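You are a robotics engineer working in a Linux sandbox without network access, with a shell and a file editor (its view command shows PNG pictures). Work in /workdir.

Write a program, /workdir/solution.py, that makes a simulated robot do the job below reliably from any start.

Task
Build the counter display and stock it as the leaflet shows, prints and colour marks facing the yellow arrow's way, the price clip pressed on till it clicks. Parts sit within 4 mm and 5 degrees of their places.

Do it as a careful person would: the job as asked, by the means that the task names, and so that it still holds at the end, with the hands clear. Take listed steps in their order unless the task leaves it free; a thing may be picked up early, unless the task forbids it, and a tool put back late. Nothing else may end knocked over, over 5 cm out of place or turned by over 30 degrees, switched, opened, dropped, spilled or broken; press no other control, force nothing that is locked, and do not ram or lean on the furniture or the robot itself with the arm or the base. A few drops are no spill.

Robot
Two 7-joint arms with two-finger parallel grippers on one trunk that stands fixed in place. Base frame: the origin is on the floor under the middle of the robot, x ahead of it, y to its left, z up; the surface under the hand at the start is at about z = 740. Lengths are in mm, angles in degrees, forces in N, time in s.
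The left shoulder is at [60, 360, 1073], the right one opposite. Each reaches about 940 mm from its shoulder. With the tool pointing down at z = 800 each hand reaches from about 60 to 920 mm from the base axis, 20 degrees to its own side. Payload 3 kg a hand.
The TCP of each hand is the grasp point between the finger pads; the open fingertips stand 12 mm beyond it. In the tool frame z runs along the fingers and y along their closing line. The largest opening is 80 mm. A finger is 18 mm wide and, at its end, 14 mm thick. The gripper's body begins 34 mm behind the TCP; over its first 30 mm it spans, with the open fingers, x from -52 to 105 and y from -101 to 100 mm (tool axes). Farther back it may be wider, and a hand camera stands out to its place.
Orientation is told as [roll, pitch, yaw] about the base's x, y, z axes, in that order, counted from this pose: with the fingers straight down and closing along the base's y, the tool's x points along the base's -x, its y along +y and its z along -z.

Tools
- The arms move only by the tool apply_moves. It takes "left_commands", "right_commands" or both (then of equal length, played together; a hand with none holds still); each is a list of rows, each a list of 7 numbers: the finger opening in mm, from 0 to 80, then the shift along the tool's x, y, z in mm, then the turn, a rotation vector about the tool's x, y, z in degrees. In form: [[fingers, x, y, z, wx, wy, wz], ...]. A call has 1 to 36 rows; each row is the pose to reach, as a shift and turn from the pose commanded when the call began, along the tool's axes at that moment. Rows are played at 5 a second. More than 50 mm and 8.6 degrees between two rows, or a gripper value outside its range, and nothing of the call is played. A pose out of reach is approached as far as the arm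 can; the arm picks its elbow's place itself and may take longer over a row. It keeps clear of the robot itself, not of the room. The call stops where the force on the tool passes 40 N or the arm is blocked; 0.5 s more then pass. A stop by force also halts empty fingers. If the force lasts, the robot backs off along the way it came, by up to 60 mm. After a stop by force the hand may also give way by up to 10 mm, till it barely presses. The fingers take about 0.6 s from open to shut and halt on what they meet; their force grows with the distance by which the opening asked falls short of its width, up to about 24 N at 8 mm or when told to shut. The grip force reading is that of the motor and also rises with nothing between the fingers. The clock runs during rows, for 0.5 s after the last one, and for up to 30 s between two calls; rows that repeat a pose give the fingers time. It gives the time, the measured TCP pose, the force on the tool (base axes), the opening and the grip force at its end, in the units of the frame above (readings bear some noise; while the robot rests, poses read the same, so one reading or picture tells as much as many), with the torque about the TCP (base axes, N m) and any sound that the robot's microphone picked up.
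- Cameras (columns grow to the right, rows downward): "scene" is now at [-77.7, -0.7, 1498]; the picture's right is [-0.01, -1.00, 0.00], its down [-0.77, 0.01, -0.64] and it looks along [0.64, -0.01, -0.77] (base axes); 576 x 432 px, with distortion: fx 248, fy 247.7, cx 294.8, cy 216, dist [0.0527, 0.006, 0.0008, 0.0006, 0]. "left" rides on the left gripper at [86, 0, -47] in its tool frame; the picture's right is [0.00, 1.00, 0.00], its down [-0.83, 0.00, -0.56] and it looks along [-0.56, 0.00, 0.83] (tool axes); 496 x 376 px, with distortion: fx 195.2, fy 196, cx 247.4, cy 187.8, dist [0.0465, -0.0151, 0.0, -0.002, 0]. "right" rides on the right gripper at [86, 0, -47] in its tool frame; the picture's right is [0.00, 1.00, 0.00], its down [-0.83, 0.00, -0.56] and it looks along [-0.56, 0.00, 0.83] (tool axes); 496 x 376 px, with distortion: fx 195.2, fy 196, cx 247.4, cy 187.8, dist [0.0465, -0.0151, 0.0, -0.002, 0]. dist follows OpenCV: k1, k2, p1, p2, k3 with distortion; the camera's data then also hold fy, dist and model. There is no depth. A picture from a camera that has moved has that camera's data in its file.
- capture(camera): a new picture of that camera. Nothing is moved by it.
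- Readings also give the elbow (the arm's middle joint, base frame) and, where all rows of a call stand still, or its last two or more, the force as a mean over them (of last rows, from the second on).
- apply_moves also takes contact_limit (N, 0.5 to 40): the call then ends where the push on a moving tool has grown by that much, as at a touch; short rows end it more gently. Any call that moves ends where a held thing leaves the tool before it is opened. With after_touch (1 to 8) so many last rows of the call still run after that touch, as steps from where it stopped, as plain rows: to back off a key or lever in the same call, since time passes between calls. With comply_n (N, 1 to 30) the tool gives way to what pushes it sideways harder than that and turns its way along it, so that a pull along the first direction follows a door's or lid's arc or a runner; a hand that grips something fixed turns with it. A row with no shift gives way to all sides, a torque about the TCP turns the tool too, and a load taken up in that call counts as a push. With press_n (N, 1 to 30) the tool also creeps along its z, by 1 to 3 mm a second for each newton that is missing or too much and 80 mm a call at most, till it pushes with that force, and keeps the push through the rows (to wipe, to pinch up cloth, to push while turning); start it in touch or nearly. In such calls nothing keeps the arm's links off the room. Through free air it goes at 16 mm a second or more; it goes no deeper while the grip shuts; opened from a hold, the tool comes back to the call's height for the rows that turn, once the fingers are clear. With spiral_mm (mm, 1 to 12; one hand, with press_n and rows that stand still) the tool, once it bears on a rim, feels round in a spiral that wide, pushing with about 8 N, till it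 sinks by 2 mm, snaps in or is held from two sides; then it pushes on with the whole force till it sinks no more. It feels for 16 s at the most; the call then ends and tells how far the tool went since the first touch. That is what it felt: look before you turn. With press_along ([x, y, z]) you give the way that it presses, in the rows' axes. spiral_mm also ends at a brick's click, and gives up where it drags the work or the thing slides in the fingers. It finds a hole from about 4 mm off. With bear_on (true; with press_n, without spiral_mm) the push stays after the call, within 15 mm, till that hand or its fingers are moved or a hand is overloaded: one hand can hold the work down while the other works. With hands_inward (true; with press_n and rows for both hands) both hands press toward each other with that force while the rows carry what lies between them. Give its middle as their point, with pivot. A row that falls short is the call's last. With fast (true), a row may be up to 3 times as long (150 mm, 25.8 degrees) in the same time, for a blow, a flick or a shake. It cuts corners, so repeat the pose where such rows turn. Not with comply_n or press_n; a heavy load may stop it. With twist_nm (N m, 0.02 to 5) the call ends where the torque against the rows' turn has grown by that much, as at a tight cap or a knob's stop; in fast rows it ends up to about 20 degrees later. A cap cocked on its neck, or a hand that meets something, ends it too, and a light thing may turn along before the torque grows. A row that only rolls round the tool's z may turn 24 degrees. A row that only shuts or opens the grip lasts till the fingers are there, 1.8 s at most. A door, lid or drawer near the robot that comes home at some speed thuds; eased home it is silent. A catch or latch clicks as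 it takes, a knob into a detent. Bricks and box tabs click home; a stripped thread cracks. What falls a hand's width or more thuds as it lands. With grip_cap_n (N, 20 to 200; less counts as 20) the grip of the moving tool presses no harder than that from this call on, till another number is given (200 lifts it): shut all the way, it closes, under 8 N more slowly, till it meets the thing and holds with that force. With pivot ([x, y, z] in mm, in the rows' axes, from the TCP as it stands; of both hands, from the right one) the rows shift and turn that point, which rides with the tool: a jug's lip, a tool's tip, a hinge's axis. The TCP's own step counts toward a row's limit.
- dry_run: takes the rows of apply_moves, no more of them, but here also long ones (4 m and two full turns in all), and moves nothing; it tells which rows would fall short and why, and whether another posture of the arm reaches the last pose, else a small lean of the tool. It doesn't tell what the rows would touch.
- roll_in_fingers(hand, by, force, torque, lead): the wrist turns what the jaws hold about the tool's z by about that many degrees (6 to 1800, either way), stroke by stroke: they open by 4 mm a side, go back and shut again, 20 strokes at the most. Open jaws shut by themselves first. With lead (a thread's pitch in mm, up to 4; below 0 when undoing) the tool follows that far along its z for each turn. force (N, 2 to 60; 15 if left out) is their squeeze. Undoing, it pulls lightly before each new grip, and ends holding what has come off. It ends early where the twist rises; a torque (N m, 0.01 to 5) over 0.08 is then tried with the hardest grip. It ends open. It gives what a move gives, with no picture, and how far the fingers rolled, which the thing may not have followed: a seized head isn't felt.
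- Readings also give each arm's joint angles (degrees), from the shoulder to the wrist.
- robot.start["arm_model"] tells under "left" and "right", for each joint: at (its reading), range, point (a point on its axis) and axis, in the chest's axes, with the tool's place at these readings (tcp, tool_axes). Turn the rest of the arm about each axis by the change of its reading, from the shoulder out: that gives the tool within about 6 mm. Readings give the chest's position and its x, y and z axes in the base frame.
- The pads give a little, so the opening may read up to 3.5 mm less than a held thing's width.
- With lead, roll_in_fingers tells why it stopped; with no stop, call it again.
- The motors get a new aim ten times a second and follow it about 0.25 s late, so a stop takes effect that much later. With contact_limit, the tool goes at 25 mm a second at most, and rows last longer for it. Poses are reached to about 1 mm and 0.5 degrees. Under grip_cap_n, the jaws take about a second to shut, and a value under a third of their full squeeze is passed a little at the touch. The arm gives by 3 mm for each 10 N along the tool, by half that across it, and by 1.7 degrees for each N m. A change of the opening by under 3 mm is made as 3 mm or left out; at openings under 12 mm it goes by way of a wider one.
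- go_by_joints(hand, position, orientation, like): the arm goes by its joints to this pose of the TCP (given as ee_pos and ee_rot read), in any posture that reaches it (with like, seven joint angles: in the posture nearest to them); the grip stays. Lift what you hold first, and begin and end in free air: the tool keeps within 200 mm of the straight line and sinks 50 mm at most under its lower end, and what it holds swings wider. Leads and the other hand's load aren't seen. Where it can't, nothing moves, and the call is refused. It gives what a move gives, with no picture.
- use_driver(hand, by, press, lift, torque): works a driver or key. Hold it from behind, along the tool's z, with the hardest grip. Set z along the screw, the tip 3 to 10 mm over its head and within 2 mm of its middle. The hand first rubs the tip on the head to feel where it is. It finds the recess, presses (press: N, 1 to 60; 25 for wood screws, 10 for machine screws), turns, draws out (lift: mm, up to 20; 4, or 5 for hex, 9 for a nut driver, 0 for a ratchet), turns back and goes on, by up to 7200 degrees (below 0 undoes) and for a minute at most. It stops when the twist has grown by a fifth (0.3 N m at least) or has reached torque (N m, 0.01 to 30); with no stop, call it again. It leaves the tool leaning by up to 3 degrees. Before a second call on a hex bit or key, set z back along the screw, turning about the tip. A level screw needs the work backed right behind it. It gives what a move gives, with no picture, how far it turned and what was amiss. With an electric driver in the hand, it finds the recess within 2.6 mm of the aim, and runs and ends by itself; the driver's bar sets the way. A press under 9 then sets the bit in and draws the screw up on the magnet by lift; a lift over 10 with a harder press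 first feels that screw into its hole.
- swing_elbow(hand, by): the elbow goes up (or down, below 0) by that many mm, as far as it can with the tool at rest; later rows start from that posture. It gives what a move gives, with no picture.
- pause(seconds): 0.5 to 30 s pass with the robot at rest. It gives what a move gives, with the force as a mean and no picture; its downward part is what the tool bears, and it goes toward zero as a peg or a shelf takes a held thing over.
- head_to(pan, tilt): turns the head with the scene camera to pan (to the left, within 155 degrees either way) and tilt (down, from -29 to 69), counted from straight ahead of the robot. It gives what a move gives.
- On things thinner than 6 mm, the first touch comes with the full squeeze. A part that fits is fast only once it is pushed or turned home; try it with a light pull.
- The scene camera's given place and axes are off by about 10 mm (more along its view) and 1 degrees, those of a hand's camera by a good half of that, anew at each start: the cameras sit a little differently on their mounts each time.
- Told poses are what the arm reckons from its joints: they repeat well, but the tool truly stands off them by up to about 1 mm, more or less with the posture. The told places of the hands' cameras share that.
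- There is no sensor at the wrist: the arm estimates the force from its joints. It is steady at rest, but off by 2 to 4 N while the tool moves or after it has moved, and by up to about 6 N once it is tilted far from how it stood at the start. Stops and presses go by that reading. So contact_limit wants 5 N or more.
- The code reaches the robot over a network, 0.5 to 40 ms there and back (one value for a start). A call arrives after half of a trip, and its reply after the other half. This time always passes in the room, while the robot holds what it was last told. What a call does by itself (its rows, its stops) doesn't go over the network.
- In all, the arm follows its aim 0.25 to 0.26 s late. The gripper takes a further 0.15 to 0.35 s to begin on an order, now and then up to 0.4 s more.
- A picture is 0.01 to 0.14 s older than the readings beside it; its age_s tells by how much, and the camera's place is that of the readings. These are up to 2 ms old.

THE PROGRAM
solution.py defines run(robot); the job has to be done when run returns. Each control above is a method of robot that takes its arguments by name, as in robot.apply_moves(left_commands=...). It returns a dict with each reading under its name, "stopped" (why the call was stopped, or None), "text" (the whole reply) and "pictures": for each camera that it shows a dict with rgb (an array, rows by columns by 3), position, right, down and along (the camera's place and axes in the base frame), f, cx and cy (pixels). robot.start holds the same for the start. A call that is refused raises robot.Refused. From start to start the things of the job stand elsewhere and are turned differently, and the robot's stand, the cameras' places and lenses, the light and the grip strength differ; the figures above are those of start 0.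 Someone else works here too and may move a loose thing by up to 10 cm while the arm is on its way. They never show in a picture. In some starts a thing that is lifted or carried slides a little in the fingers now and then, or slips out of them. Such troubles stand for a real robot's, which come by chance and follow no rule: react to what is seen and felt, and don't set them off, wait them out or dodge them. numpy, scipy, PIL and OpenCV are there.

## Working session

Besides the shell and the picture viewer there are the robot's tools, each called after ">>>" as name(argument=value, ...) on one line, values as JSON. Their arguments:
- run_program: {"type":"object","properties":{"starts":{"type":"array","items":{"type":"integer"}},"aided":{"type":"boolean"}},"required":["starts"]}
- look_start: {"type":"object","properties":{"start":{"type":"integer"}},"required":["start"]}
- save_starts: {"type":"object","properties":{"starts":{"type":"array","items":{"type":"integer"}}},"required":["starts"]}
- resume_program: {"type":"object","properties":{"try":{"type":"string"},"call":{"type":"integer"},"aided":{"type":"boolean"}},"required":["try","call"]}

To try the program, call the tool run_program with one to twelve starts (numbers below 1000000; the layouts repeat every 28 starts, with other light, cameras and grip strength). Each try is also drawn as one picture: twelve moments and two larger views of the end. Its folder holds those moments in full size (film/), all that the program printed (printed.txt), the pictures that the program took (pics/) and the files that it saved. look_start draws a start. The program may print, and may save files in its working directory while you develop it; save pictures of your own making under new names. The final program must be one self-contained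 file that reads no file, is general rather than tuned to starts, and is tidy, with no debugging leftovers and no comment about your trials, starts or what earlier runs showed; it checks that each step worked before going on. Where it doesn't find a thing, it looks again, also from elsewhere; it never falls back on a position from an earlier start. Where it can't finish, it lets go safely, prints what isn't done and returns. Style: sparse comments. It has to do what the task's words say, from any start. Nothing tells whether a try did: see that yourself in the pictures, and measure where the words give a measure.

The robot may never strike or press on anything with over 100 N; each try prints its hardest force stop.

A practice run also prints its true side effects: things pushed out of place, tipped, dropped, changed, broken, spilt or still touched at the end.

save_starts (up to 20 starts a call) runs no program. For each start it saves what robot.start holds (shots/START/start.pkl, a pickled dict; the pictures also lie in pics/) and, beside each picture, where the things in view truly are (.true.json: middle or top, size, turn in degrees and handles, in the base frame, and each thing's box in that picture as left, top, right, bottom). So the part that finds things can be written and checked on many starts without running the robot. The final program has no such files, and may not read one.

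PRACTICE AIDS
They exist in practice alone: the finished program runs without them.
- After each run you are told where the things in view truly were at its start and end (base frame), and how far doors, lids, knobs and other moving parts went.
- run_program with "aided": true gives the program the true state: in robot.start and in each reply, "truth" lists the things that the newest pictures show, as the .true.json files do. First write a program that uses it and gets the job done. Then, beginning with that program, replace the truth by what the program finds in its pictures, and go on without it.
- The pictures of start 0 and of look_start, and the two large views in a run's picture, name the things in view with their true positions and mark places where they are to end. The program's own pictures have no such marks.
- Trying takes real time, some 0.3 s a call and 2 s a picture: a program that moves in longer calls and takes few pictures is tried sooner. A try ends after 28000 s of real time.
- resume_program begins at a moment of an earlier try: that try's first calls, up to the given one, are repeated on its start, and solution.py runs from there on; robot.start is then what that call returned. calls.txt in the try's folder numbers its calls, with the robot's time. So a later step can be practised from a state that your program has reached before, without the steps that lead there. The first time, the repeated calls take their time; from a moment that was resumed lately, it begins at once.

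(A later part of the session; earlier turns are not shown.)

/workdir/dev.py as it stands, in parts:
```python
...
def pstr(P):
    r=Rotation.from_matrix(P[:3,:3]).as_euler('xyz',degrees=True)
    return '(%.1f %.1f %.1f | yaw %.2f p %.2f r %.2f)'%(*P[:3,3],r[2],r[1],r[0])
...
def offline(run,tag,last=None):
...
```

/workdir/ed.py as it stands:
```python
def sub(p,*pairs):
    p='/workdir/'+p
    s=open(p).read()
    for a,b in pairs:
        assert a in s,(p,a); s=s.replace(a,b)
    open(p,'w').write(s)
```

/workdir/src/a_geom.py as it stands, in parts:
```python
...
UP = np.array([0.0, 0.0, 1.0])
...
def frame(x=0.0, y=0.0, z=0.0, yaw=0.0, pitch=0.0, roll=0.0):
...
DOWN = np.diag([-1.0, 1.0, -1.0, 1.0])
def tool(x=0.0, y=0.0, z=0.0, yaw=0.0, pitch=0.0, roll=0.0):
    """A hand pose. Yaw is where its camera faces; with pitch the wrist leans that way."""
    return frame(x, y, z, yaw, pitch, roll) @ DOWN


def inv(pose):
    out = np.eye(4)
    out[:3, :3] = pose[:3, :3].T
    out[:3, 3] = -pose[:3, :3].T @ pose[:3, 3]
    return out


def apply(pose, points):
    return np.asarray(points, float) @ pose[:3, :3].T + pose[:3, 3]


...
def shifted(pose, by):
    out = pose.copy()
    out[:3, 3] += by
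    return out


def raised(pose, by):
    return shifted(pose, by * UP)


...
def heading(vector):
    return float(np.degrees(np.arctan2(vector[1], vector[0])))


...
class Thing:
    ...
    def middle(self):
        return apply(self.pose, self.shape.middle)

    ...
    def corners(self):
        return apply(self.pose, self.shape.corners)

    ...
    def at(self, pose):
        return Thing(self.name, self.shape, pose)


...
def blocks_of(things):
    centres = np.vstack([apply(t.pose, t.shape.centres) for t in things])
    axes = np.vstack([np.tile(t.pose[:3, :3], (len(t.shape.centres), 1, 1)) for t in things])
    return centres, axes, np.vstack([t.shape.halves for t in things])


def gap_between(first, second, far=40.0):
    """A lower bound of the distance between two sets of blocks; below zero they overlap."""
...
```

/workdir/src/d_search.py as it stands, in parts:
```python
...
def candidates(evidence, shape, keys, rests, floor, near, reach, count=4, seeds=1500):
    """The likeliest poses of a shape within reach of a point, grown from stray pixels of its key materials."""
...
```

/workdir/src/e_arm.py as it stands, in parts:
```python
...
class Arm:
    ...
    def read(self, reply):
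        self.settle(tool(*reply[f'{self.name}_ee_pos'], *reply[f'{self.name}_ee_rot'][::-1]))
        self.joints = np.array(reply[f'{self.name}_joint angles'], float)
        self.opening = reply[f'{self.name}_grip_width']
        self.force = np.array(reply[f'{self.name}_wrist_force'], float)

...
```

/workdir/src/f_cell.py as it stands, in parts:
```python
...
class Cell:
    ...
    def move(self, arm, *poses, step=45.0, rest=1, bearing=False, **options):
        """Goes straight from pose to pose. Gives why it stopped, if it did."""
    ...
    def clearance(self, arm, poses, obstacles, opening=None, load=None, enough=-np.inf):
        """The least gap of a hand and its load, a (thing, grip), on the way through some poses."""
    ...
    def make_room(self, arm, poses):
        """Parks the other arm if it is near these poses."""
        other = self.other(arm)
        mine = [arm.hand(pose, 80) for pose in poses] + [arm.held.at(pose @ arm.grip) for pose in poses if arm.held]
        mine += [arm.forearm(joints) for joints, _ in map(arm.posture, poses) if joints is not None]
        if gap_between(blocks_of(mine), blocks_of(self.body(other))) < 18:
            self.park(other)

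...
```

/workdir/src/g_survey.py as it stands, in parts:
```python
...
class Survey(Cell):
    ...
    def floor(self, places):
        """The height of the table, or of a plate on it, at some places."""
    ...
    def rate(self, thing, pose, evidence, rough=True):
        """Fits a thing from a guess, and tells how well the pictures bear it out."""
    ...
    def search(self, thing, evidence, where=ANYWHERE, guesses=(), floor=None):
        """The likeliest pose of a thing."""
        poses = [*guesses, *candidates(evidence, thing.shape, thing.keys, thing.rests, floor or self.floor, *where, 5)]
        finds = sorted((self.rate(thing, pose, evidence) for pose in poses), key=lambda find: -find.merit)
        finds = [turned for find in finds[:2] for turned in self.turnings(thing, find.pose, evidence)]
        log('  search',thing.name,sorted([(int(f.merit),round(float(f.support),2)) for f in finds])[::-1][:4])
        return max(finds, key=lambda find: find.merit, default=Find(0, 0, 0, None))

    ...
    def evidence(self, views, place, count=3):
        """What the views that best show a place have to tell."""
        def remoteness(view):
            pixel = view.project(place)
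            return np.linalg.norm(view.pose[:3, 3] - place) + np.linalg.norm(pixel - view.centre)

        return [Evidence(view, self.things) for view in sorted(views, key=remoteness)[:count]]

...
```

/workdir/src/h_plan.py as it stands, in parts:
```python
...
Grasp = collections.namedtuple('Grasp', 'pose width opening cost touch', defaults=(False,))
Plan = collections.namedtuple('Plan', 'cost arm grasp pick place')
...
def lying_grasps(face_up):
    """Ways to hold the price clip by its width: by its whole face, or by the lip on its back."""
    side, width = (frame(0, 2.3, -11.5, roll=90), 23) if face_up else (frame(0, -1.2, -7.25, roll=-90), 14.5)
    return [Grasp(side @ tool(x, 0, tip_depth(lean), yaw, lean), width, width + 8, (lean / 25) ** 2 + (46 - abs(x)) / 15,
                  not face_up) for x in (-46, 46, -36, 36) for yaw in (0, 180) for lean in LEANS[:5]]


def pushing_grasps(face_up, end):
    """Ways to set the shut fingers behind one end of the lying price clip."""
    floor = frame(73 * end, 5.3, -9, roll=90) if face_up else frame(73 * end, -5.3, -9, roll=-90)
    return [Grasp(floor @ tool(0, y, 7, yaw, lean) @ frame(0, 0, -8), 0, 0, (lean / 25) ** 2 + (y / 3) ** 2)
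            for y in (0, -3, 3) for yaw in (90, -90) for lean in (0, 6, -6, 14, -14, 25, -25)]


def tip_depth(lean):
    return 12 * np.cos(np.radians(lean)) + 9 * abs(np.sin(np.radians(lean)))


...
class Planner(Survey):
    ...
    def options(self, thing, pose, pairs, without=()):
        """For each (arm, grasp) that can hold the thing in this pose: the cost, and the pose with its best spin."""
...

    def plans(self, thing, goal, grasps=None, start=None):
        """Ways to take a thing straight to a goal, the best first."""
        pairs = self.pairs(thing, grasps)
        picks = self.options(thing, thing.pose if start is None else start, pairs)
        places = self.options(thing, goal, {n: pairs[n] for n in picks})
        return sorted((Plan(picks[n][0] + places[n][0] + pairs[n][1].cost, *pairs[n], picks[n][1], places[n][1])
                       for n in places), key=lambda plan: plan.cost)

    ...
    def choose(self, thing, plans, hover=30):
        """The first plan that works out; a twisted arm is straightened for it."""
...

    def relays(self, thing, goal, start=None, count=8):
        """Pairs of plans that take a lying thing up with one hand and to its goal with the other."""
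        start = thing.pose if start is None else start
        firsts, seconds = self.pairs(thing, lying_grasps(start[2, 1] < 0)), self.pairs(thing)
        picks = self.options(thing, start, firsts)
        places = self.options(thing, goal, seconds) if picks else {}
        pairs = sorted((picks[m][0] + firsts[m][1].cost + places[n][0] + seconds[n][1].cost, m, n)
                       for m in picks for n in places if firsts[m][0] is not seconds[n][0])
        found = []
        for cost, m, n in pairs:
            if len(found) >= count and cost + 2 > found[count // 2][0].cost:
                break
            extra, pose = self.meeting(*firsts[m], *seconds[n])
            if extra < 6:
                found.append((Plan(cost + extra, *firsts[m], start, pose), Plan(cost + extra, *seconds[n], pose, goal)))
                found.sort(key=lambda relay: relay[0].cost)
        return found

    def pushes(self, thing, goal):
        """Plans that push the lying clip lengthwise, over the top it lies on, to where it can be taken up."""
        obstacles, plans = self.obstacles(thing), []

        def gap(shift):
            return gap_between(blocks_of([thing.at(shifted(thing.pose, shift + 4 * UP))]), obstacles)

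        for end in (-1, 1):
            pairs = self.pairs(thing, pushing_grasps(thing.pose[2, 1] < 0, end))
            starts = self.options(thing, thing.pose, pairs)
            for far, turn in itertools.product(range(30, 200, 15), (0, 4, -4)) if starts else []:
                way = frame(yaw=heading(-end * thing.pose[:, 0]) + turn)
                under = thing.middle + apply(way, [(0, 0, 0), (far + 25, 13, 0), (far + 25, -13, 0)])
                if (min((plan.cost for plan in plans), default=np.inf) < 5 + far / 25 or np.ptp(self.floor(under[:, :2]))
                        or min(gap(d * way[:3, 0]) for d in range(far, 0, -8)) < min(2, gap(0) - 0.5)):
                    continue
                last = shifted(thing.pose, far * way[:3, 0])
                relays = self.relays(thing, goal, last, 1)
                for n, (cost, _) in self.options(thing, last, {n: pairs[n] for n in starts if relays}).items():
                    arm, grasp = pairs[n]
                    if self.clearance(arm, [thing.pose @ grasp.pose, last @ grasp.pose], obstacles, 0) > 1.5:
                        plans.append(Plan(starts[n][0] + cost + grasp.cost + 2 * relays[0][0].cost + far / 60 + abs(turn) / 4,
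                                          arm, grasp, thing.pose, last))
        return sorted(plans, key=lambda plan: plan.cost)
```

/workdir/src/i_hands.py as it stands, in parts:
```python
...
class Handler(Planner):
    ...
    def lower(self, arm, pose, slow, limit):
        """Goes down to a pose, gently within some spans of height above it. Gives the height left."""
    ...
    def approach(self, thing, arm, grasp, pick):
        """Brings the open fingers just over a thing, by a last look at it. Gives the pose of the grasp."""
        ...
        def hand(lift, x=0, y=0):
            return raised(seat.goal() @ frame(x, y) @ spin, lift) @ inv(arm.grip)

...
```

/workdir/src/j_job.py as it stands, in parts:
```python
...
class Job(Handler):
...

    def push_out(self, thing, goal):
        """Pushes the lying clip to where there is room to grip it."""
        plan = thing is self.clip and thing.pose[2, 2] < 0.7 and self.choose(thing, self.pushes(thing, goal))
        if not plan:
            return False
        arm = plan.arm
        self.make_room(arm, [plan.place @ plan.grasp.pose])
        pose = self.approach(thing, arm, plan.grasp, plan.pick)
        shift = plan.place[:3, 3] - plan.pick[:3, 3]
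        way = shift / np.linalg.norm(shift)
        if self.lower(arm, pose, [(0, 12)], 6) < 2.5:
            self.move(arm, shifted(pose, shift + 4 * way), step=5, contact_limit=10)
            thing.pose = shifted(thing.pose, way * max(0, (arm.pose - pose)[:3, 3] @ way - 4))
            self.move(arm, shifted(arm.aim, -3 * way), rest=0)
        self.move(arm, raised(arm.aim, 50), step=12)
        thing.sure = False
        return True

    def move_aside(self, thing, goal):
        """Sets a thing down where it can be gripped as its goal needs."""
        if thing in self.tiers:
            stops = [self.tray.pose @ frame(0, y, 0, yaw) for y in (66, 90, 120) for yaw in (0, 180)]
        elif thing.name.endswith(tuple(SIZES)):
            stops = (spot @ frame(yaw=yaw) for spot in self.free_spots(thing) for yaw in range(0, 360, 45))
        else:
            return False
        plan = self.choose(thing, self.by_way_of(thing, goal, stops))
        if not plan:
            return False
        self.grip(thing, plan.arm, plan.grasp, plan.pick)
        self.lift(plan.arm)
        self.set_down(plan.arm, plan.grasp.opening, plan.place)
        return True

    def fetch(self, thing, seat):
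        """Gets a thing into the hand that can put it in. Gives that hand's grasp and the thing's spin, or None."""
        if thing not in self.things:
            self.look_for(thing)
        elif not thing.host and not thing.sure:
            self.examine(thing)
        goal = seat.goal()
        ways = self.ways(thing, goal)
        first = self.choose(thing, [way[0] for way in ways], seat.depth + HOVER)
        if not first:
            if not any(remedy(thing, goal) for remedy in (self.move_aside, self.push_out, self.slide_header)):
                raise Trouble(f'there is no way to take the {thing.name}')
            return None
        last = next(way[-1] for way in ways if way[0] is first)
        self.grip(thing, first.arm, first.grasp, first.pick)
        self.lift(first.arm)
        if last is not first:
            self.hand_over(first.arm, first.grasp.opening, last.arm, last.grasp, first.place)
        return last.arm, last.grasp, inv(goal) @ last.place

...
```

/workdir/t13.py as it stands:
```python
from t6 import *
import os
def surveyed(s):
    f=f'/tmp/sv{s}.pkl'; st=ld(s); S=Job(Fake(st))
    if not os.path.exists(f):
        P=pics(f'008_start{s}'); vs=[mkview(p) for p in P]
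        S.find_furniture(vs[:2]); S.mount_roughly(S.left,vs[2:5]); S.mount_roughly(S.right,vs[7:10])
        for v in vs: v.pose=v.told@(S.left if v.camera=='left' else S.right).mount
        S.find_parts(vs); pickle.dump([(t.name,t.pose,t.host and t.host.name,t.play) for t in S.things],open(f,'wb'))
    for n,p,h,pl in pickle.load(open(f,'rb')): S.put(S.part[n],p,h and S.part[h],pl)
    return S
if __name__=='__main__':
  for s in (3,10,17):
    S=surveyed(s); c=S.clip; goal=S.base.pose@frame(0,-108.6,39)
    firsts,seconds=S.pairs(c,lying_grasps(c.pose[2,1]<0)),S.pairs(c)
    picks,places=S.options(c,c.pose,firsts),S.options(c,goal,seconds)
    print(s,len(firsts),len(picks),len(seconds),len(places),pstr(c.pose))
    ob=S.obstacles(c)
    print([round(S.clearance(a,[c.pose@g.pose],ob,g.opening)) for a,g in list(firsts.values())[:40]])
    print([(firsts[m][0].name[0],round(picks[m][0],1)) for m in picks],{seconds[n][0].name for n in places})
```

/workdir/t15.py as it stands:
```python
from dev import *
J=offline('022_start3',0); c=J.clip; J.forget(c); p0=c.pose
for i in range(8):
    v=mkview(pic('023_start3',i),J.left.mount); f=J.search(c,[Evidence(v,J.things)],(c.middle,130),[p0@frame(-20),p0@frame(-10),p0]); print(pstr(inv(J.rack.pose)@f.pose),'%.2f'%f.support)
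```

```bash
cd /workdir; python - <<'E'
from ed import sub
s=open('/workdir/src/h_plan.py').read()
a=s.index('def pushing_grasps'); b=s.index('def tip_depth')
s=s[:a]+'''def pressing_grasps(face_up):
    """Ways to set both fingertips on the lying price clip."""
    top = frame(0, -5.3, -7.25, roll=90) if face_up else frame(0, 5.3, -7.25, roll=-90)
    return [Grasp(top @ tool(x, 0, 0, yaw, lean) @ frame(9 * np.sign(lean), 0, -12), 24, 24, (lean / 25) ** 2 + abs(x) / 30)
            for x in (0, -15, 15, -30, 30) for yaw in (90, -90) for lean in (0, 5, -5, 12, -12, 22, -22)]


'''+s[b:]
a=s.index('    def pushes(')
s=s[:a]+'''    def drags(self, thing, goal):
        """Plans that draw the lying clip over the top it lies on, to where it can be taken up."""
        face_up, obstacles = thing.pose[2, 1] < 0, self.obstacles(thing)
        pairs, takes = self.pairs(thing, pressing_grasps(face_up)), self.pairs(thing, lying_grasps(face_up))
        starts = self.options(thing, thing.pose, pairs)
        starts = {n: starts[n][0] + pairs[n][1].cost for n in starts}
        pairs = {n: pairs[n] for n in sorted(starts, key=starts.get)[:16]}

        def gap(shift):
            return gap_between(blocks_of([thing.at(shifted(thing.pose, shift + 4 * UP))]), obstacles)

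        ends = []
        for far, side, turn in itertools.product(range(30, 200, 20), (0, 180), (0, 6, -6, 14, -14, 30, -30, 60, -60, 90)):
            way = frame(yaw=heading(thing.pose[:, 0]) + side + turn)
            under = thing.middle + apply(way, [(0, 0, 0), (far + 25, 0, 0), (far, 15, 0), (far, -15, 0)])
            if (min((end[0] for end in ends), default=np.inf) < 1 + far / 30 or np.ptp(self.floor(under[:, :2]))
                    or min(gap(d * way[:3, 0]) for d in range(far, 0, -8)) < min(2, gap(0) - 0.5)):
                continue
            picks = self.options(thing, shifted(thing.pose, (0.9 * far - 5) * way[:3, 0]), takes)
            if picks:
                cost = min(picks[n][0] + takes[n][1].cost for n in picks) + far / 100 + abs(turn) / 60
                ends.append((cost, shifted(thing.pose, far * way[:3, 0])))
        plans = []
        for cost, end in sorted(ends, key=lambda option: option[0]):
            if len(plans) < 8 and self.relays(thing, goal, end):
                plans += [Plan(starts[n] + last + 2 * cost, *pairs[n], thing.pose, end)
                          for n, (last, _) in self.options(thing, end, pairs).items() if self.clearance(
                              pairs[n][0], [pose @ pairs[n][1].pose for pose in (thing.pose, end)], obstacles, 24) > 2]
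        return sorted(plans, key=lambda plan: plan.cost)
'''
s=s.replace("start=None, count=8):","start=None):").replace("if len(found) >= count and cost + 2 > found[count // 2][0].cost:","if len(found) > 7 and cost + 2 > found[4][0].cost:")
open('/workdir/src/h_plan.py','w').write(s)
s=open('/workdir/src/j_job.py').read()
a=s.index('    def push_out'); b=s.index('    def move_aside')
s=s[:a]+'''    def draw_out(self, thing, goal):
        """Draws the lying clip with the fingertips to where there is room to grip it."""
        plan = thing is self.clip and thing.pose[2, 2] < 0.7 and self.choose(thing, self.drags(thing, goal))
        if not plan:
            return False
        arm = plan.arm
        self.make_room(arm, [plan.place @ plan.grasp.pose])
        pose = self.approach(thing, arm, plan.grasp, plan.pick)
        if abs(self.lower(arm, raised(pose, -7), [(0, 12)], 5) - 7) < 3:
            pressed = raised(arm.pose, -1.3)
            self.move(arm, pressed, bearing=True)
            self.move(arm, shifted(pressed, (plan.place - plan.pick)[:3, 3]), step=4, bearing=True, contact_limit=25)
            thing.pose = shifted(thing.pose, (arm.pose - pressed)[:3, 3] * [1, 1, 0])
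        self.move(arm, raised(arm.aim, 50), step=12)
        thing.sure = False
        return True

'''+s[b:]
s=s.replace('self.push_out','self.draw_out')
open('/workdir/src/j_job.py','w').write(s)
sub('src/g_survey.py',("""        poses = [*guesses, *candidates(evidence, thing.shape, thing.keys, thing.rests, floor or self.floor, *where, 5)]
        finds = sorted((self.rate(thing, pose, evidence) for pose in poses), key=lambda find: -find.merit)
""","""        floor = floor or self.floor
        poses = [*guesses, *candidates(evidence, thing.shape, thing.keys, thing.rests, floor, *where, 5)]
        finds = [self.rate(thing, pose, evidence) for pose in poses]
        for number, find in enumerate(finds[len(guesses):], len(guesses)):
            trial = thing.at(find.pose)
            sunk = floor(trial.middle[None, :2])[0] - trial.corners[:, 2].min()
            if abs(sunk) > 2:
                ray = trial.middle - evidence[0].eye
                finds[number] = max(find._replace(merit=0.8 * find.merit), self.rate(
                    thing, shifted(find.pose, ray * sunk / min(ray[2], -30)), evidence), key=lambda find: find.merit)
        finds.sort(key=lambda find: -find.merit)
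"""))
E
cat > t14.py <<'E'
from t13 import *
J=offline('022_start17',99)
for s,S in ((3,surveyed(3)),(10,surveyed(10)),(17,J)):
    c=S.clip; goal=S.base.pose@frame(0,-108.6,39)
    t=time.time(); D=S.drags(c,goal); print(s,len(D),'%.0fs'%(time.time()-t))
    for p in D[:2]: print('  %.1f'%p.cost,p.arm.name,pstr(p.pick@p.grasp.pose@DOWN),'to',pstr(inv(S.rack.pose)@p.place))
ob=J.obstacles(c)
for t in J.things:
    if t is not c and D:
        g=gap_between(blocks_of([J.left.hand(D[0].pick@D[0].grasp.pose,24)]),blocks_of([t]))
        if g<15: print(t.name,g)
E
time python t14.py; python t15.py
```

```text
3 6 1s
  8.8 left (476.8 206.4 773.2 | yaw -93.43 p 12.00 r 0.00) to (81.3 -109.7 5.3 | yaw 170.12 p 0.00 r 90.00)
  9.1 left (476.6 204.0 774.1 | yaw -93.43 p 22.00 r 0.00) to (81.3 -109.7 5.3 | yaw 170.12 p 0.00 r 90.00)
10 16 3s
  9.3 right (292.1 279.4 762.6 | yaw 94.99 p 0.00 r 0.00) to (-152.4 -156.9 -3.7 | yaw -5.03 p 0.00 r 90.00)
  9.3 right (292.8 271.5 763.4 | yaw 94.99 p 5.00 r 0.00) to (-152.4 -156.9 -3.7 | yaw -5.03 p 0.00 r 90.00)
17 1 1s
  8.2 left (547.3 247.5 772.3 | yaw 100.61 p 5.00 r 0.00) to (121.8 -66.4 5.3 | yaw -174.23 p 0.00 r -90.00)
rack 2.3187768185968682
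brace 2.8706247413617887
header 10.698864595831568
topper 13.511527033485933
(11.6 -113.3 5.3 | yaw 170.14 p 0.00 r 90.00) 0.83
(23.5 -112.8 5.3 | yaw 170.23 p 0.00 r 90.00) 0.78
(12.4 -114.7 5.3 | yaw 169.60 p 0.00 r 90.00) 0.76
(28.6 -114.7 5.3 | yaw 169.62 p 0.00 r 90.00) 0.75
(10.2 -115.3 5.3 | yaw 169.52 p 0.00 r 90.00) 0.76
(28.9 -115.3 5.4 | yaw 169.65 p 0.00 r 90.00) 0.74
(14.1 -115.7 5.3 | yaw 169.68 p 0.00 r 90.00) 0.79
(32.7 -115.7 5.3 | yaw 169.75 p 0.00 r 90.00) 0.75
real	0m5.938s
user	0m6.020s
sys	0m0.080s
```

```bash
cd /workdir && ls && wc -l src/*.py && cat cfg.py build.py x3.py devstate.py lg.sh
```

```text
ba.py
base0.py
build.py
cal0.pkl
cfg.py
dev.py
devrun.py
devstate.py
ed.py
lg.sh
meas.py
pics
runs
shots
solution.py
src
start0
t1.pkl
t1.py
t10.py
t11.py
t12.py
t13.py
t14.py
t15.py
t2.py
t3.py
t4.py
t5.py
t6.py
t7.py
t8.py
t9.py
tools.py
v
x1.py
x2.py
x3.py
x4.py
   263 src/a_geom.py
   153 src/b_models.py
   268 src/c_vision.py
   156 src/d_search.py
   110 src/e_arm.py
   228 src/f_cell.py
   350 src/g_survey.py
   225 src/h_plan.py
   238 src/i_hands.py
   158 src/j_job.py
  2149 total
RESUME=None; STOP=0
import sys,glob
src=''.join(open(f).read() for f in sorted(glob.glob('/workdir/src/[a-y]_*.py')))
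if len(sys.argv)>1: src+=open('/workdir/devrun.py').read()+''.join(open(f).read() for f in sys.argv[1:])
else: src+=open('/workdir/src/z_run.py').read()
open('/workdir/solution.py','w').write(src); compile(src,'solution.py','exec'); print(len(src.split('\n')),'lines')
def run(robot):
    J=Job(Spy(robot).fill() if RESUME else Spy(robot))
    if RESUME: load_state(J,'/workdir/runs/%s/state_%d.pkl'%RESUME); J.robot.n+=2
    else: J.survey()
    for i,(thing,seat) in enumerate(J.steps()):
        if RESUME and i<RESUME[1]: continue
        if i>STOP: break
        save_state(J,i); log('== step',i,thing.name,'call',J.robot.n)
        try: J.install(thing,seat)
        except Exception as e: log('FAIL',repr(e),' < '.join('%s:%d'%(f.name,f.lineno) for f in traceback.extract_tb(e.__traceback__)[::-1])); save_state(J,99); break
import os,traceback
def save_state(J,tag):
    st=dict(n=J.robot.n,np=J.robot.np,things=[(t.name,t.pose,t.host and t.host.name,t.play,t.sure) for t in J.things],arms=[(a.mount,a.camera,a.asked,a.aim,a.moves) for a in J.arms],
            last={k:v for k,v in J.robot.last.items() if k not in('pictures','truth')},model=J.robot.start['arm_model'],held=[(a.held and a.held.name,a.grip,getattr(a,'width',0)) for a in J.arms],
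            over=[(v.image,v.pose) for v in J.overviews])
    _pk.dump(st,open('state_%s.pkl'%tag,'wb'))
def load_state(J,path):
    st=_pk.load(open(path,'rb'))
    for n,p,h,pl,*su in st['things']: J.put(J.part[n],p,h and J.part[h],pl); J.part[n].sure=(su or [True])[0]
    for a,s in zip(J.arms,st['arms']): a.mount,a.camera,a.asked,a.aim,a.moves=s
    J.robot.n=st['n']; J.overviews=[]
    for a,(im,p) in zip(J.arms,st['over']):
        v=View(J.robot.start['pictures'][a.name],a.name,np.eye(4),[]); v.image,v.pose=im,p; J.overviews.append(v)
#!/bin/bash
f=$(ls -d runs/$1*)/log.txt
grep -v -E "^#[0-9]+ (dry every|capture)" $f | awk '/dry.*short/{n++; next} {if(n){print "  (" n " short dry runs)"; n=0}} !/^#/ || /stopped|heard|short|swing|go_by/' | sed -E "s/\{'contact_limit': ([0-9]+)\} stopped in (row [0-9]+).*/cl\1 STOP \2/; s/array//g; s/  +/ /g" | cut -c1-${2:-190}
```

```bash
cd /workdir && cat src/a_geom.py src/b_models.py
```

```text
"""Builds the counter display and stocks it as its leaflet shows.

Every part is found by fitting a model of it to the hand cameras' pictures. A part's frame has x to
the right as a customer sees it, y to the back and z up. Lengths are in mm, angles in degrees.
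"""
import collections
import copy
import functools
import itertools

import cv2
import numpy as np
from scipy.cluster.vq import kmeans2
from scipy.optimize import least_squares
from scipy.spatial.transform import Rotation

TABLE = 740.0
PLATE = 9.0
UP = np.array([0.0, 0.0, 1.0])


# ---------------------------------------------------------------- poses

def frame(x=0.0, y=0.0, z=0.0, yaw=0.0, pitch=0.0, roll=0.0):
    cr, cp, cy = np.cos(np.radians([roll, pitch, yaw]))
    sr, sp, sy = np.sin(np.radians([roll, pitch, yaw]))
    return np.array([[cy * cp, cy * sp * sr - sy * cr, cy * sp * cr + sy * sr, x],
                     [sy * cp, sy * sp * sr + cy * cr, sy * sp * cr - cy * sr, y],
                     [-sp, cp * sr, cp * cr, z],
                     [0.0, 0.0, 0.0, 1.0]])


DOWN = np.diag([-1.0, 1.0, -1.0, 1.0])


def tool(x=0.0, y=0.0, z=0.0, yaw=0.0, pitch=0.0, roll=0.0):
    """A hand pose. Yaw is where its camera faces; with pitch the wrist leans that way."""
    return frame(x, y, z, yaw, pitch, roll) @ DOWN


def inv(pose):
    out = np.eye(4)
    out[:3, :3] = pose[:3, :3].T
    out[:3, 3] = -pose[:3, :3].T @ pose[:3, 3]
    return out


def apply(pose, points):
    return np.asarray(points, float) @ pose[:3, :3].T + pose[:3, 3]


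def twist(vector):
    out = np.eye(4)
    out[:3, :3] = cv2.Rodrigues(np.radians(np.asarray(vector[3:], float)))[0]
    out[:3, 3] = vector[:3]
    return out


def untwist(pose):
    return np.r_[pose[:3, 3], Rotation.from_matrix(pose[:3, :3]).as_rotvec(degrees=True)]


def shifted(pose, by):
    out = pose.copy()
    out[:3, 3] += by
    return out


def raised(pose, by):
    return shifted(pose, by * UP)


def at_height(pose, z):
    return raised(pose, z - pose[2, 3])


def heading(vector):
    return float(np.degrees(np.arctan2(vector[1], vector[0])))


def wrap(angle):
    return (angle + 180.0) % 360.0 - 180.0


def apart(a, b):
    """Distance and angle between two poses."""
    step = untwist(inv(a) @ b)
    return np.linalg.norm(step[:3]), np.linalg.norm(step[3:])


def between(a, b, share):
    return a @ twist(untwist(inv(a) @ b) * share)


# ---------------------------------------------------------------- shapes

COLOURS = {
    'table': (85, 105, 98), 'teal': (44, 102, 104), 'white': (210, 220, 205), 'card': (190, 198, 182),
    'plate': (102, 110, 118), 'wood': (138, 122, 90), 'flute': (74, 66, 52), 'red': (145, 48, 42),
    'pink': (200, 140, 156), 'green': (94, 158, 110), 'yellow': (200, 183, 60), 'hollow': (92, 95, 84),
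    'slot': (28, 36, 34), 'clip': (175, 185, 178), 'price': (195, 183, 75), 'paper': (215, 225, 213),
    'hand': (90, 100, 100), 'label': (220, 232, 218), 'letters': (200, 165, 158), 'ink': (62, 58, 24)}
MATERIAL = {name: i for i, name in enumerate(COLOURS)}
PALETTE = np.array(list(COLOURS.values()), np.float32)


class Prism:
    """A convex outline drawn out along one axis."""

    def __init__(self, outline, axis, low, high, material, rim=None):
        outline = np.array(outline, float)
        count = len(outline)
        across = [i for i in range(3) if i != axis]
        self.corners = np.zeros((2 * count, 3))
        self.corners[:, across] = np.tile(outline, (2, 1))
        self.corners[:, axis] = np.repeat([low, high], count)
        side = np.roll(outline, -1, 0) - outline
        out = side[:, ::-1] * [1, -1] / np.linalg.norm(side, axis=1)[:, None]
        out *= np.sign(((outline - outline.mean(0)) * out).sum(1))[:, None]
        self.normals = np.zeros((count + 2, 3))
        self.normals[:count, across] = out
        self.normals[count:, axis] = -1, 1
        self.offsets = np.r_[(out * outline).sum(1), -low, high]
        self.materials = np.array([MATERIAL[rim or material]] * count + [MATERIAL[material]] * 2)
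        self.middle = self.corners.mean(0)
        self.radius = np.linalg.norm(self.corners - self.middle, axis=1).max()
        ring = np.arange(count)
        ahead = np.roll(ring, -1)
        self.round = count > 8
        self.edges = [(a, b, a, count) for a, b in zip(ring, ahead)]
        if high - low > 0.3:
            self.edges += [(a + count, b + count, a, count + 1) for a, b in zip(ring, ahead)]
            self.edges += [(b, b + count, a, b) for a, b in zip(ring, ahead)]
        else:
            self.edges = [(a, b, count, count + 1) for a, b in zip(ring, ahead)]

    def moved(self, pose):
        out = copy.copy(self)
        out.corners, out.middle = apply(pose, self.corners), apply(pose, self.middle)
        normals = self.normals @ np.linalg.inv(pose[:3, :3])
        lengths = np.linalg.norm(normals, axis=1)
        out.normals = normals / lengths[:, None]
        out.offsets = self.offsets / lengths + out.normals @ pose[:3, 3]
        return out


def rectangle(u0, u1, v0, v1):
    return [(u0, v0), (u1, v0), (u1, v1), (u0, v1)]


def circle(u, v, radius, count=24):
    angles = np.arange(count) * 2 * np.pi / count
    radius *= 1 + (np.pi / count) ** 2 / 3
    return np.c_[u + radius * np.cos(angles), v + radius * np.sin(angles)]


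def box(x0, x1, y0, y1, z0, z1, material, axis=2, rim=None):
    spans = [sorted(s) for s in ((x0, x1), (y0, y1), (z0, z1))]
    along = spans.pop(axis)
    return Prism(rectangle(*spans[0], *spans[1]), axis, *along, material, rim)


def decal(outline, axis, level, material, layer=1):
    return Prism(outline, axis, level - 0.04 * layer, level + 0.04 * layer, material)


class Shape:
    """Prisms for what the cameras see, and blocks (x0, x1, y0, y1, z0, z1) for what a hand can hit."""

    def __init__(self, prisms, blocks=None):
        self.prisms = prisms
        if blocks is None:
            blocks = [np.c_[p.corners.min(0), p.corners.max(0)].ravel() for p in prisms]
            blocks = [b for b in blocks if (b[1::2] - b[::2]).min() > 0.5]
        blocks = np.array(blocks, float).reshape(-1, 3, 2)
        self.centres, self.halves = blocks.mean(2), abs(blocks[..., 1] - blocks[..., 0]) / 2
        self.corners = np.vstack([p.corners for p in prisms])
        self.low, self.high = self.corners.min(0), self.corners.max(0)
        self.middle = (self.low + self.high) / 2
        self.radius = np.linalg.norm(self.high - self.middle)
        self.ends = np.array([p.corners[list(e[:2])] for p in prisms for e in p.edges])
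        self.faces = np.array([p.normals[list(e[2:])] for p in prisms for e in p.edges])
        self.smooth = np.array([p.round and max(e[2:]) < len(p.normals) - 2 for p in prisms for e in p.edges])


Ball = collections.namedtuple('Ball', 'middle radius')


class Thing:
    def __init__(self, name, shape, pose):
        self.name, self.shape, self.pose = name, shape, pose

    @property
    def middle(self):
        return apply(self.pose, self.shape.middle)

    @property
    def corners(self):
        return apply(self.pose, self.shape.corners)

    @property
    def bounds(self):
        return Ball(self.middle, self.shape.radius)

    def at(self, pose):
        return Thing(self.name, self.shape, pose)


def cast(origin, rays, things):
    """Depth, thing, material and normal where unit rays first hit."""
    with np.errstate(divide='ignore', invalid='ignore'):
        depth = np.where(rays[:, 2] < -1e-3, (TABLE - origin[2]) / rays[:, 2], 1e5)
        owner = np.full(len(rays), -1)
        material = np.full(len(rays), MATERIAL['table'])
        facing = np.tile(UP, (len(rays), 1))
        for number, thing in enumerate(things):
            start = apply(inv(thing.pose), origin)
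            local = rays @ thing.pose[:3, :3]
            near = np.flatnonzero(passes(start, local, thing.shape))
            if not len(near):
                continue
            local = local[near]
            for prism in thing.shape.prisms:
                some = np.flatnonzero(passes(start, local, prism))
                if not len(some):
                    continue
                slope = local[some] @ prism.normals.T
                reach = (prism.offsets - prism.normals @ start) / (slope + 1e-12)
                entering = np.where(slope < 0, reach, -1e9)
                face, enter = entering.argmax(1), entering.max(1)
                leave = np.where(slope >= 0, reach, 1e9).min(1)
                hit = (enter < leave) & (enter > 0) & (enter < depth[near[some]])
                index, face = near[some[hit]], face[hit]
                depth[index], owner[index], material[index] = enter[hit], number, prism.materials[face]
                facing[index] = prism.normals[face] @ thing.pose[:3, :3].T
    return depth, owner, material, facing


def passes(start, rays, body):
    to = body.middle - start
    gap = to @ to - body.radius ** 2
    return rays @ to > np.sqrt(gap) if gap > 0 else np.ones(len(rays), bool)


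def blocks_of(things):
    centres = np.vstack([apply(t.pose, t.shape.centres) for t in things])
    axes = np.vstack([np.tile(t.pose[:3, :3], (len(t.shape.centres), 1, 1)) for t in things])
    return centres, axes, np.vstack([t.shape.halves for t in things])


def gap_between(first, second, far=40.0):
    """A lower bound of the distance between two sets of blocks; below zero they overlap."""
    (ca, ra, ha), (cb, rb, hb) = first, second
    ea, eb = (abs(ra) @ ha[..., None])[..., 0], (abs(rb) @ hb[..., None])[..., 0]
    i, j = np.nonzero((abs(ca[:, None] - cb) - ea[:, None] - eb).max(2) < far)
    if not len(i):
        return far
    a, b = ra[i].transpose(0, 2, 1), rb[j].transpose(0, 2, 1)
    axes = np.concatenate([a, b, np.cross(a[:, :, None], b[:, None]).reshape(-1, 9, 3)], 1)
    length = np.linalg.norm(axes, axis=2)
    gaps = (abs(axes @ (ca[i] - cb[j])[..., None]) - abs(axes @ ra[i]) @ ha[i][..., None]
            - abs(axes @ rb[j]) @ hb[j][..., None])[..., 0]
    return min(far, np.where(length > 0.05, gaps / np.maximum(length, 0.05), -1e3).max(1).min())


# ---------------------------------------------------------------- the parts

SIDE = 111.5
FLOOR = 4.0
POCKETS = {'pink': -66.0, 'green': 0.0, 'yellow': 66.0}
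STEPS = {'lip balm': (-68.5, 36.0), 'serum': (-19.5, 72.0), 'cream': (29.5, 108.0)}
SIZES = {'cream': (36.0, 26.0, 84.0), 'serum': (28.0, 28.0, 78.0), 'lip balm': (22.0, 22.0, 72.0)}


def base_shape(w=117.8, d=110.2, h=36.0, wall=3.2, floor=3.0, inner=104.7, lining=2.6, stop=-82.5,
               arrow=-8.6, point=-59.0, half=30.0):
    parts = [box(-w, w, -d, d, 0, floor, 'teal'), box(-w, w, -d, wall - d, floor, h, 'teal'),
             box(-w, w, d - wall, d, floor, h, 'teal'),
             decal([(-half, arrow), (half, arrow), (0, point)], 2, floor, 'yellow')]
    for s in (-1, 1):
        parts += [box(s * (w - wall), s * w, wall - d, d - wall, floor, h, 'teal'),
                  box(s * inner, s * (inner + lining), wall - d, d - wall, floor, h, 'white'),
                  box(s * (inner + lining), s * (w - wall), wall - d, stop, floor, h, 'teal'),
                  box(s * (inner + lining), s * (w - wall), stop, d - wall, floor, h - 8, 'slot')]
    return Shape(parts, [(-w, w, -d, d, 0, floor), (-w, w, -d, wall - d, 0, h), (-w, w, d - wall, d, 0, h),
                         (-w, -inner, -d, d, 0, h), (inner, w, -d, d, 0, h)])


def wing_shape(front=-93.1, back=93.9, post=54.1, behind=72.9, top=200.0, ledge=89.0, slot=2.7, low=170.0,
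               deep=64.0, tab=10.0, rise=26.0, step=24.5):
    outlines = [rectangle(post, behind, 0, low), rectangle(post, 63.5 - slot, low, top),
                rectangle(63.5 + slot, behind, low, top), rectangle(behind, back, 0, deep),
                rectangle(behind, 82.5 - slot, deep, ledge), rectangle(82.5 + slot, back, deep, ledge)]
    for y, z in STEPS.values():
        outlines += [rectangle(front if z < 40 else y - step, post if z > 100 else y + 49 - step, 0, z),
                     [(y - tab, z), (y + tab, z), (y + tab, z + rise - 5), (y + tab - 2.5, z + rise),
                      (y - tab + 2.5, z + rise), (y - tab, z + rise - 5)]]
    return Shape([Prism(o, 0, -2, 2, 'teal', 'flute') for o in outlines])


def slotted(height, slot, material, w=123.0, gap=2.4):
    outlines = [rectangle(-w, w, slot, height), rectangle(gap - SIDE, SIDE - gap, 0, slot),
                rectangle(-w, -SIDE - gap, 0, slot), rectangle(SIDE + gap, w, 0, slot)]
    return [Prism(o, 1, -2, 2, material, 'flute') for o in outlines]


def brace_shape(top=56.0, slot=24.0, w=123.0):
    return Shape(slotted(top, slot, 'wood', w))


def header_shape(top=100.0, slot=24.0, w=123.0, notch=92.0, left=63.0, right=87.0, bar=30.0, low=6.0, high=24.0):
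    parts = slotted(notch, slot, 'card', w)
    parts += [Prism(rectangle(a, b, notch, top), 1, -2, 2, 'card', 'flute') for a, b in ((-w, left), (right, w))]
    parts += [decal(rectangle(x - bar, x + bar, low, high), 1, -2, colour) for colour, x in POCKETS.items()]
    return Shape(parts)


def topper_shape(r=27.8, face=-5.4, thick=3.0, back=5.5, w=10.0, roof=-2.0, under=-7.0, foot=-25.0, lip=3.0):
    return Shape([Prism(circle(0, 0, r, 32), 1, face, face + thick, 'red'),
                  box(-w, w, face + thick, back, under, roof, 'red'), box(-w, w, back - lip, back, foot, under, 'red'),
                  decal(rectangle(-18, 18, -10, 10), 1, face, 'letters')],
                 [(-r, r, face, face + thick, -14, 14), (-14, 14, face, face + thick, -r, r),
                  (-21, 21, face, face + thick, -21, 21), (-w, w, face, back, foot, roof)])


def clip_shape(w=55.0, face=-5.3, back=5.3, plate=3.1, lip=3.1, roof=3.0, drop=23.0, short=14.5):
    return Shape([box(-w, w, face, face + plate, -drop, 0, 'clip'), box(-w, w, face + plate, back - lip, -roof, 0, 'clip'),
                  box(-w, w, back - lip, back, -short, 0, 'clip'),
                  decal(rectangle(2 - w, w - 2, 2 - drop, -2), 1, face, 'price'),
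                  *(decal(rectangle(x - 1.1, x + 1.1, -16, -8), 1, face, 'ink', 2) for x in (-32.8, -26.0, 12.6, 24.2))])


def tier_shape(kind, w=123.0, d=23.0, h=26.0, play=0.8, mark=24.0, band=-17.3, slot=3.0, long=11.0):
    width, depth, _ = SIZES[kind]
    parts = [box(-w, w, -d, d, 0, h, 'white')]
    parts += [decal(rectangle(x - slot, x + slot, -long, long), 2, h, 'hollow') for x in (-SIDE, SIDE)]
    for colour, x in POCKETS.items():
        u, v = width / 2 + play, depth / 2 + play
        parts += [decal(circle(x, 0, u) if kind == 'serum' else rectangle(x - u, x + u, -v, v), 2, h, 'hollow'),
                  decal(rectangle(x - mark, x + mark, -d, band), 2, h, colour),
                  decal(rectangle(x - mark, x + mark, 0, h), 1, -d, colour)]
    return Shape(parts)


def carton_shape(kind, colour, share=0.415, foot=0.325, strip=4.5):
    width, depth, height = SIZES[kind]
    u, v = width * share, depth / 2
    return Shape([box(-width / 2, width / 2, -v, v, 0, height, colour),
                  decal(rectangle(-u, u, height * foot, height), 1, -v, 'label'),
                  decal(circle(0, height * 0.825, width * 0.19, 12), 1, -v, colour, 2),
                  decal(rectangle(-u, u, -v, strip - v), 2, height, 'label')])


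def bottle_shape(colour, r=13.8, low=29.6, high=44.4, neck=52.4, cap=8.9, top=77.8):
    rings = [(r, 0, low, colour), (r, low, high, 'label'), (r, high, neck, colour), (cap, neck, top, 'label')]
    return Shape([Prism(circle(0, 0, radius), 2, z0, z1, material) for radius, z0, z1, material in rings],
                 [(-r, r, -r, r, 0, neck), (-cap, cap, -cap, cap, neck, top)])


def goods_shape(kind, colour):
    return bottle_shape(colour) if kind == 'serum' else carton_shape(kind, colour)


CARD_SLOTS = {'brace': -35.0, 'header': 0.0, 'near wing': 35.0, 'far wing': 70.0}


def rack_shape(w=139.5, front=-129.7, back=100.0, fin=-90.0, thick=2.0, left=-5.0, right=115.0, high=25.7,
               stand=-80.0, tall=29.0, comb=50.0, wide=8.0, teeth=15.0):
    parts = [box(-w, w, front, back, -PLATE, 0, 'plate'), box(left, right, fin - thick, fin + thick, 0, high, 'wood'),
             box(stand - 30, stand + 30, fin - thick, fin + thick, 0, tall, 'wood')]
    slots = [-52.0, *CARD_SLOTS.values(), 87.0]
    for x in (-comb, comb):
        parts += [box(x - wide, x + wide, a + 2.5, b - 2.5, 0, teeth, 'wood') for a, b in zip(slots, slots[1:])]
    return Shape(parts)


def tray_shape(w=145.0, front=-160.0, back=169.0, u=140.0, near=-155.0, far=-45.0, h=12.0):
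    return Shape([box(-w, w, front, back, -PLATE, 0, 'plate'), box(-u, u, near, far, 0, h, 'wood')])


def leaflet_shape():
    return Shape([box(-211.7, 211.7, 0, 3, 0, 304, 'paper').moved(frame(0, 0, 5, roll=-30.7))],
                 [(-215, 215, y, 200, y * 1.684, y * 1.684 + 26) for y in np.arange(0, 156, 12.0)])


def joined(*parts):
    """One shape of several, each given with its pose."""
    return Shape([prism.moved(pose) for shape, pose in parts for prism in shape.prisms])


@functools.cache
def forearm_shape(length):
    return Shape([box(-60, length + 60, -75, 75, -70, 70, 'hand')])


PALM = [(-23, 23, -102, 102, -70, -34), (-28, 28, -99, 99, -125, -70), (-53, -23, -18, 18, -84, -44),
        (-50, 50, -50, 50, -190, -110), (-62, 62, -100, 100, -150, -118), (-70, 70, -70, 70, -290, -190),
        (23, 80, -7, 7, -100, -68), (70, 114, -19, 19, -86, -47)]


@functools.cache
def palm_shape():
    return Shape([box(*b, 'hand') for b in PALM])


@functools.cache
def hand_shape(opening):
    """A hand with its wrist and camera, in the tool's frame."""
    parts, blocks = palm_shape().prisms[:6], PALM[:]
    y = opening / 2
    for s in (-1, 1):
        parts += [box(-9, 9, s * y, s * (y + 14), -7, 12, 'hand'),
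                  Prism([(s * (y + a), z) for a, z in ((6, -7), (15, -7), (27, -34), (12, -34))], 0, -11, 11, 'hand')]
        blocks += [(-9, 9, s * y, s * (y + 14), -5, 12), (-10, 10, s * y, s * (y + 17), -13, -5),
                   (-11, 11, s * (y + 5), s * (y + 22), -23, -13), (-11, 11, s * (y + 5), s * (y + 27), -34, -23)]
    return Shape(parts, blocks)
```

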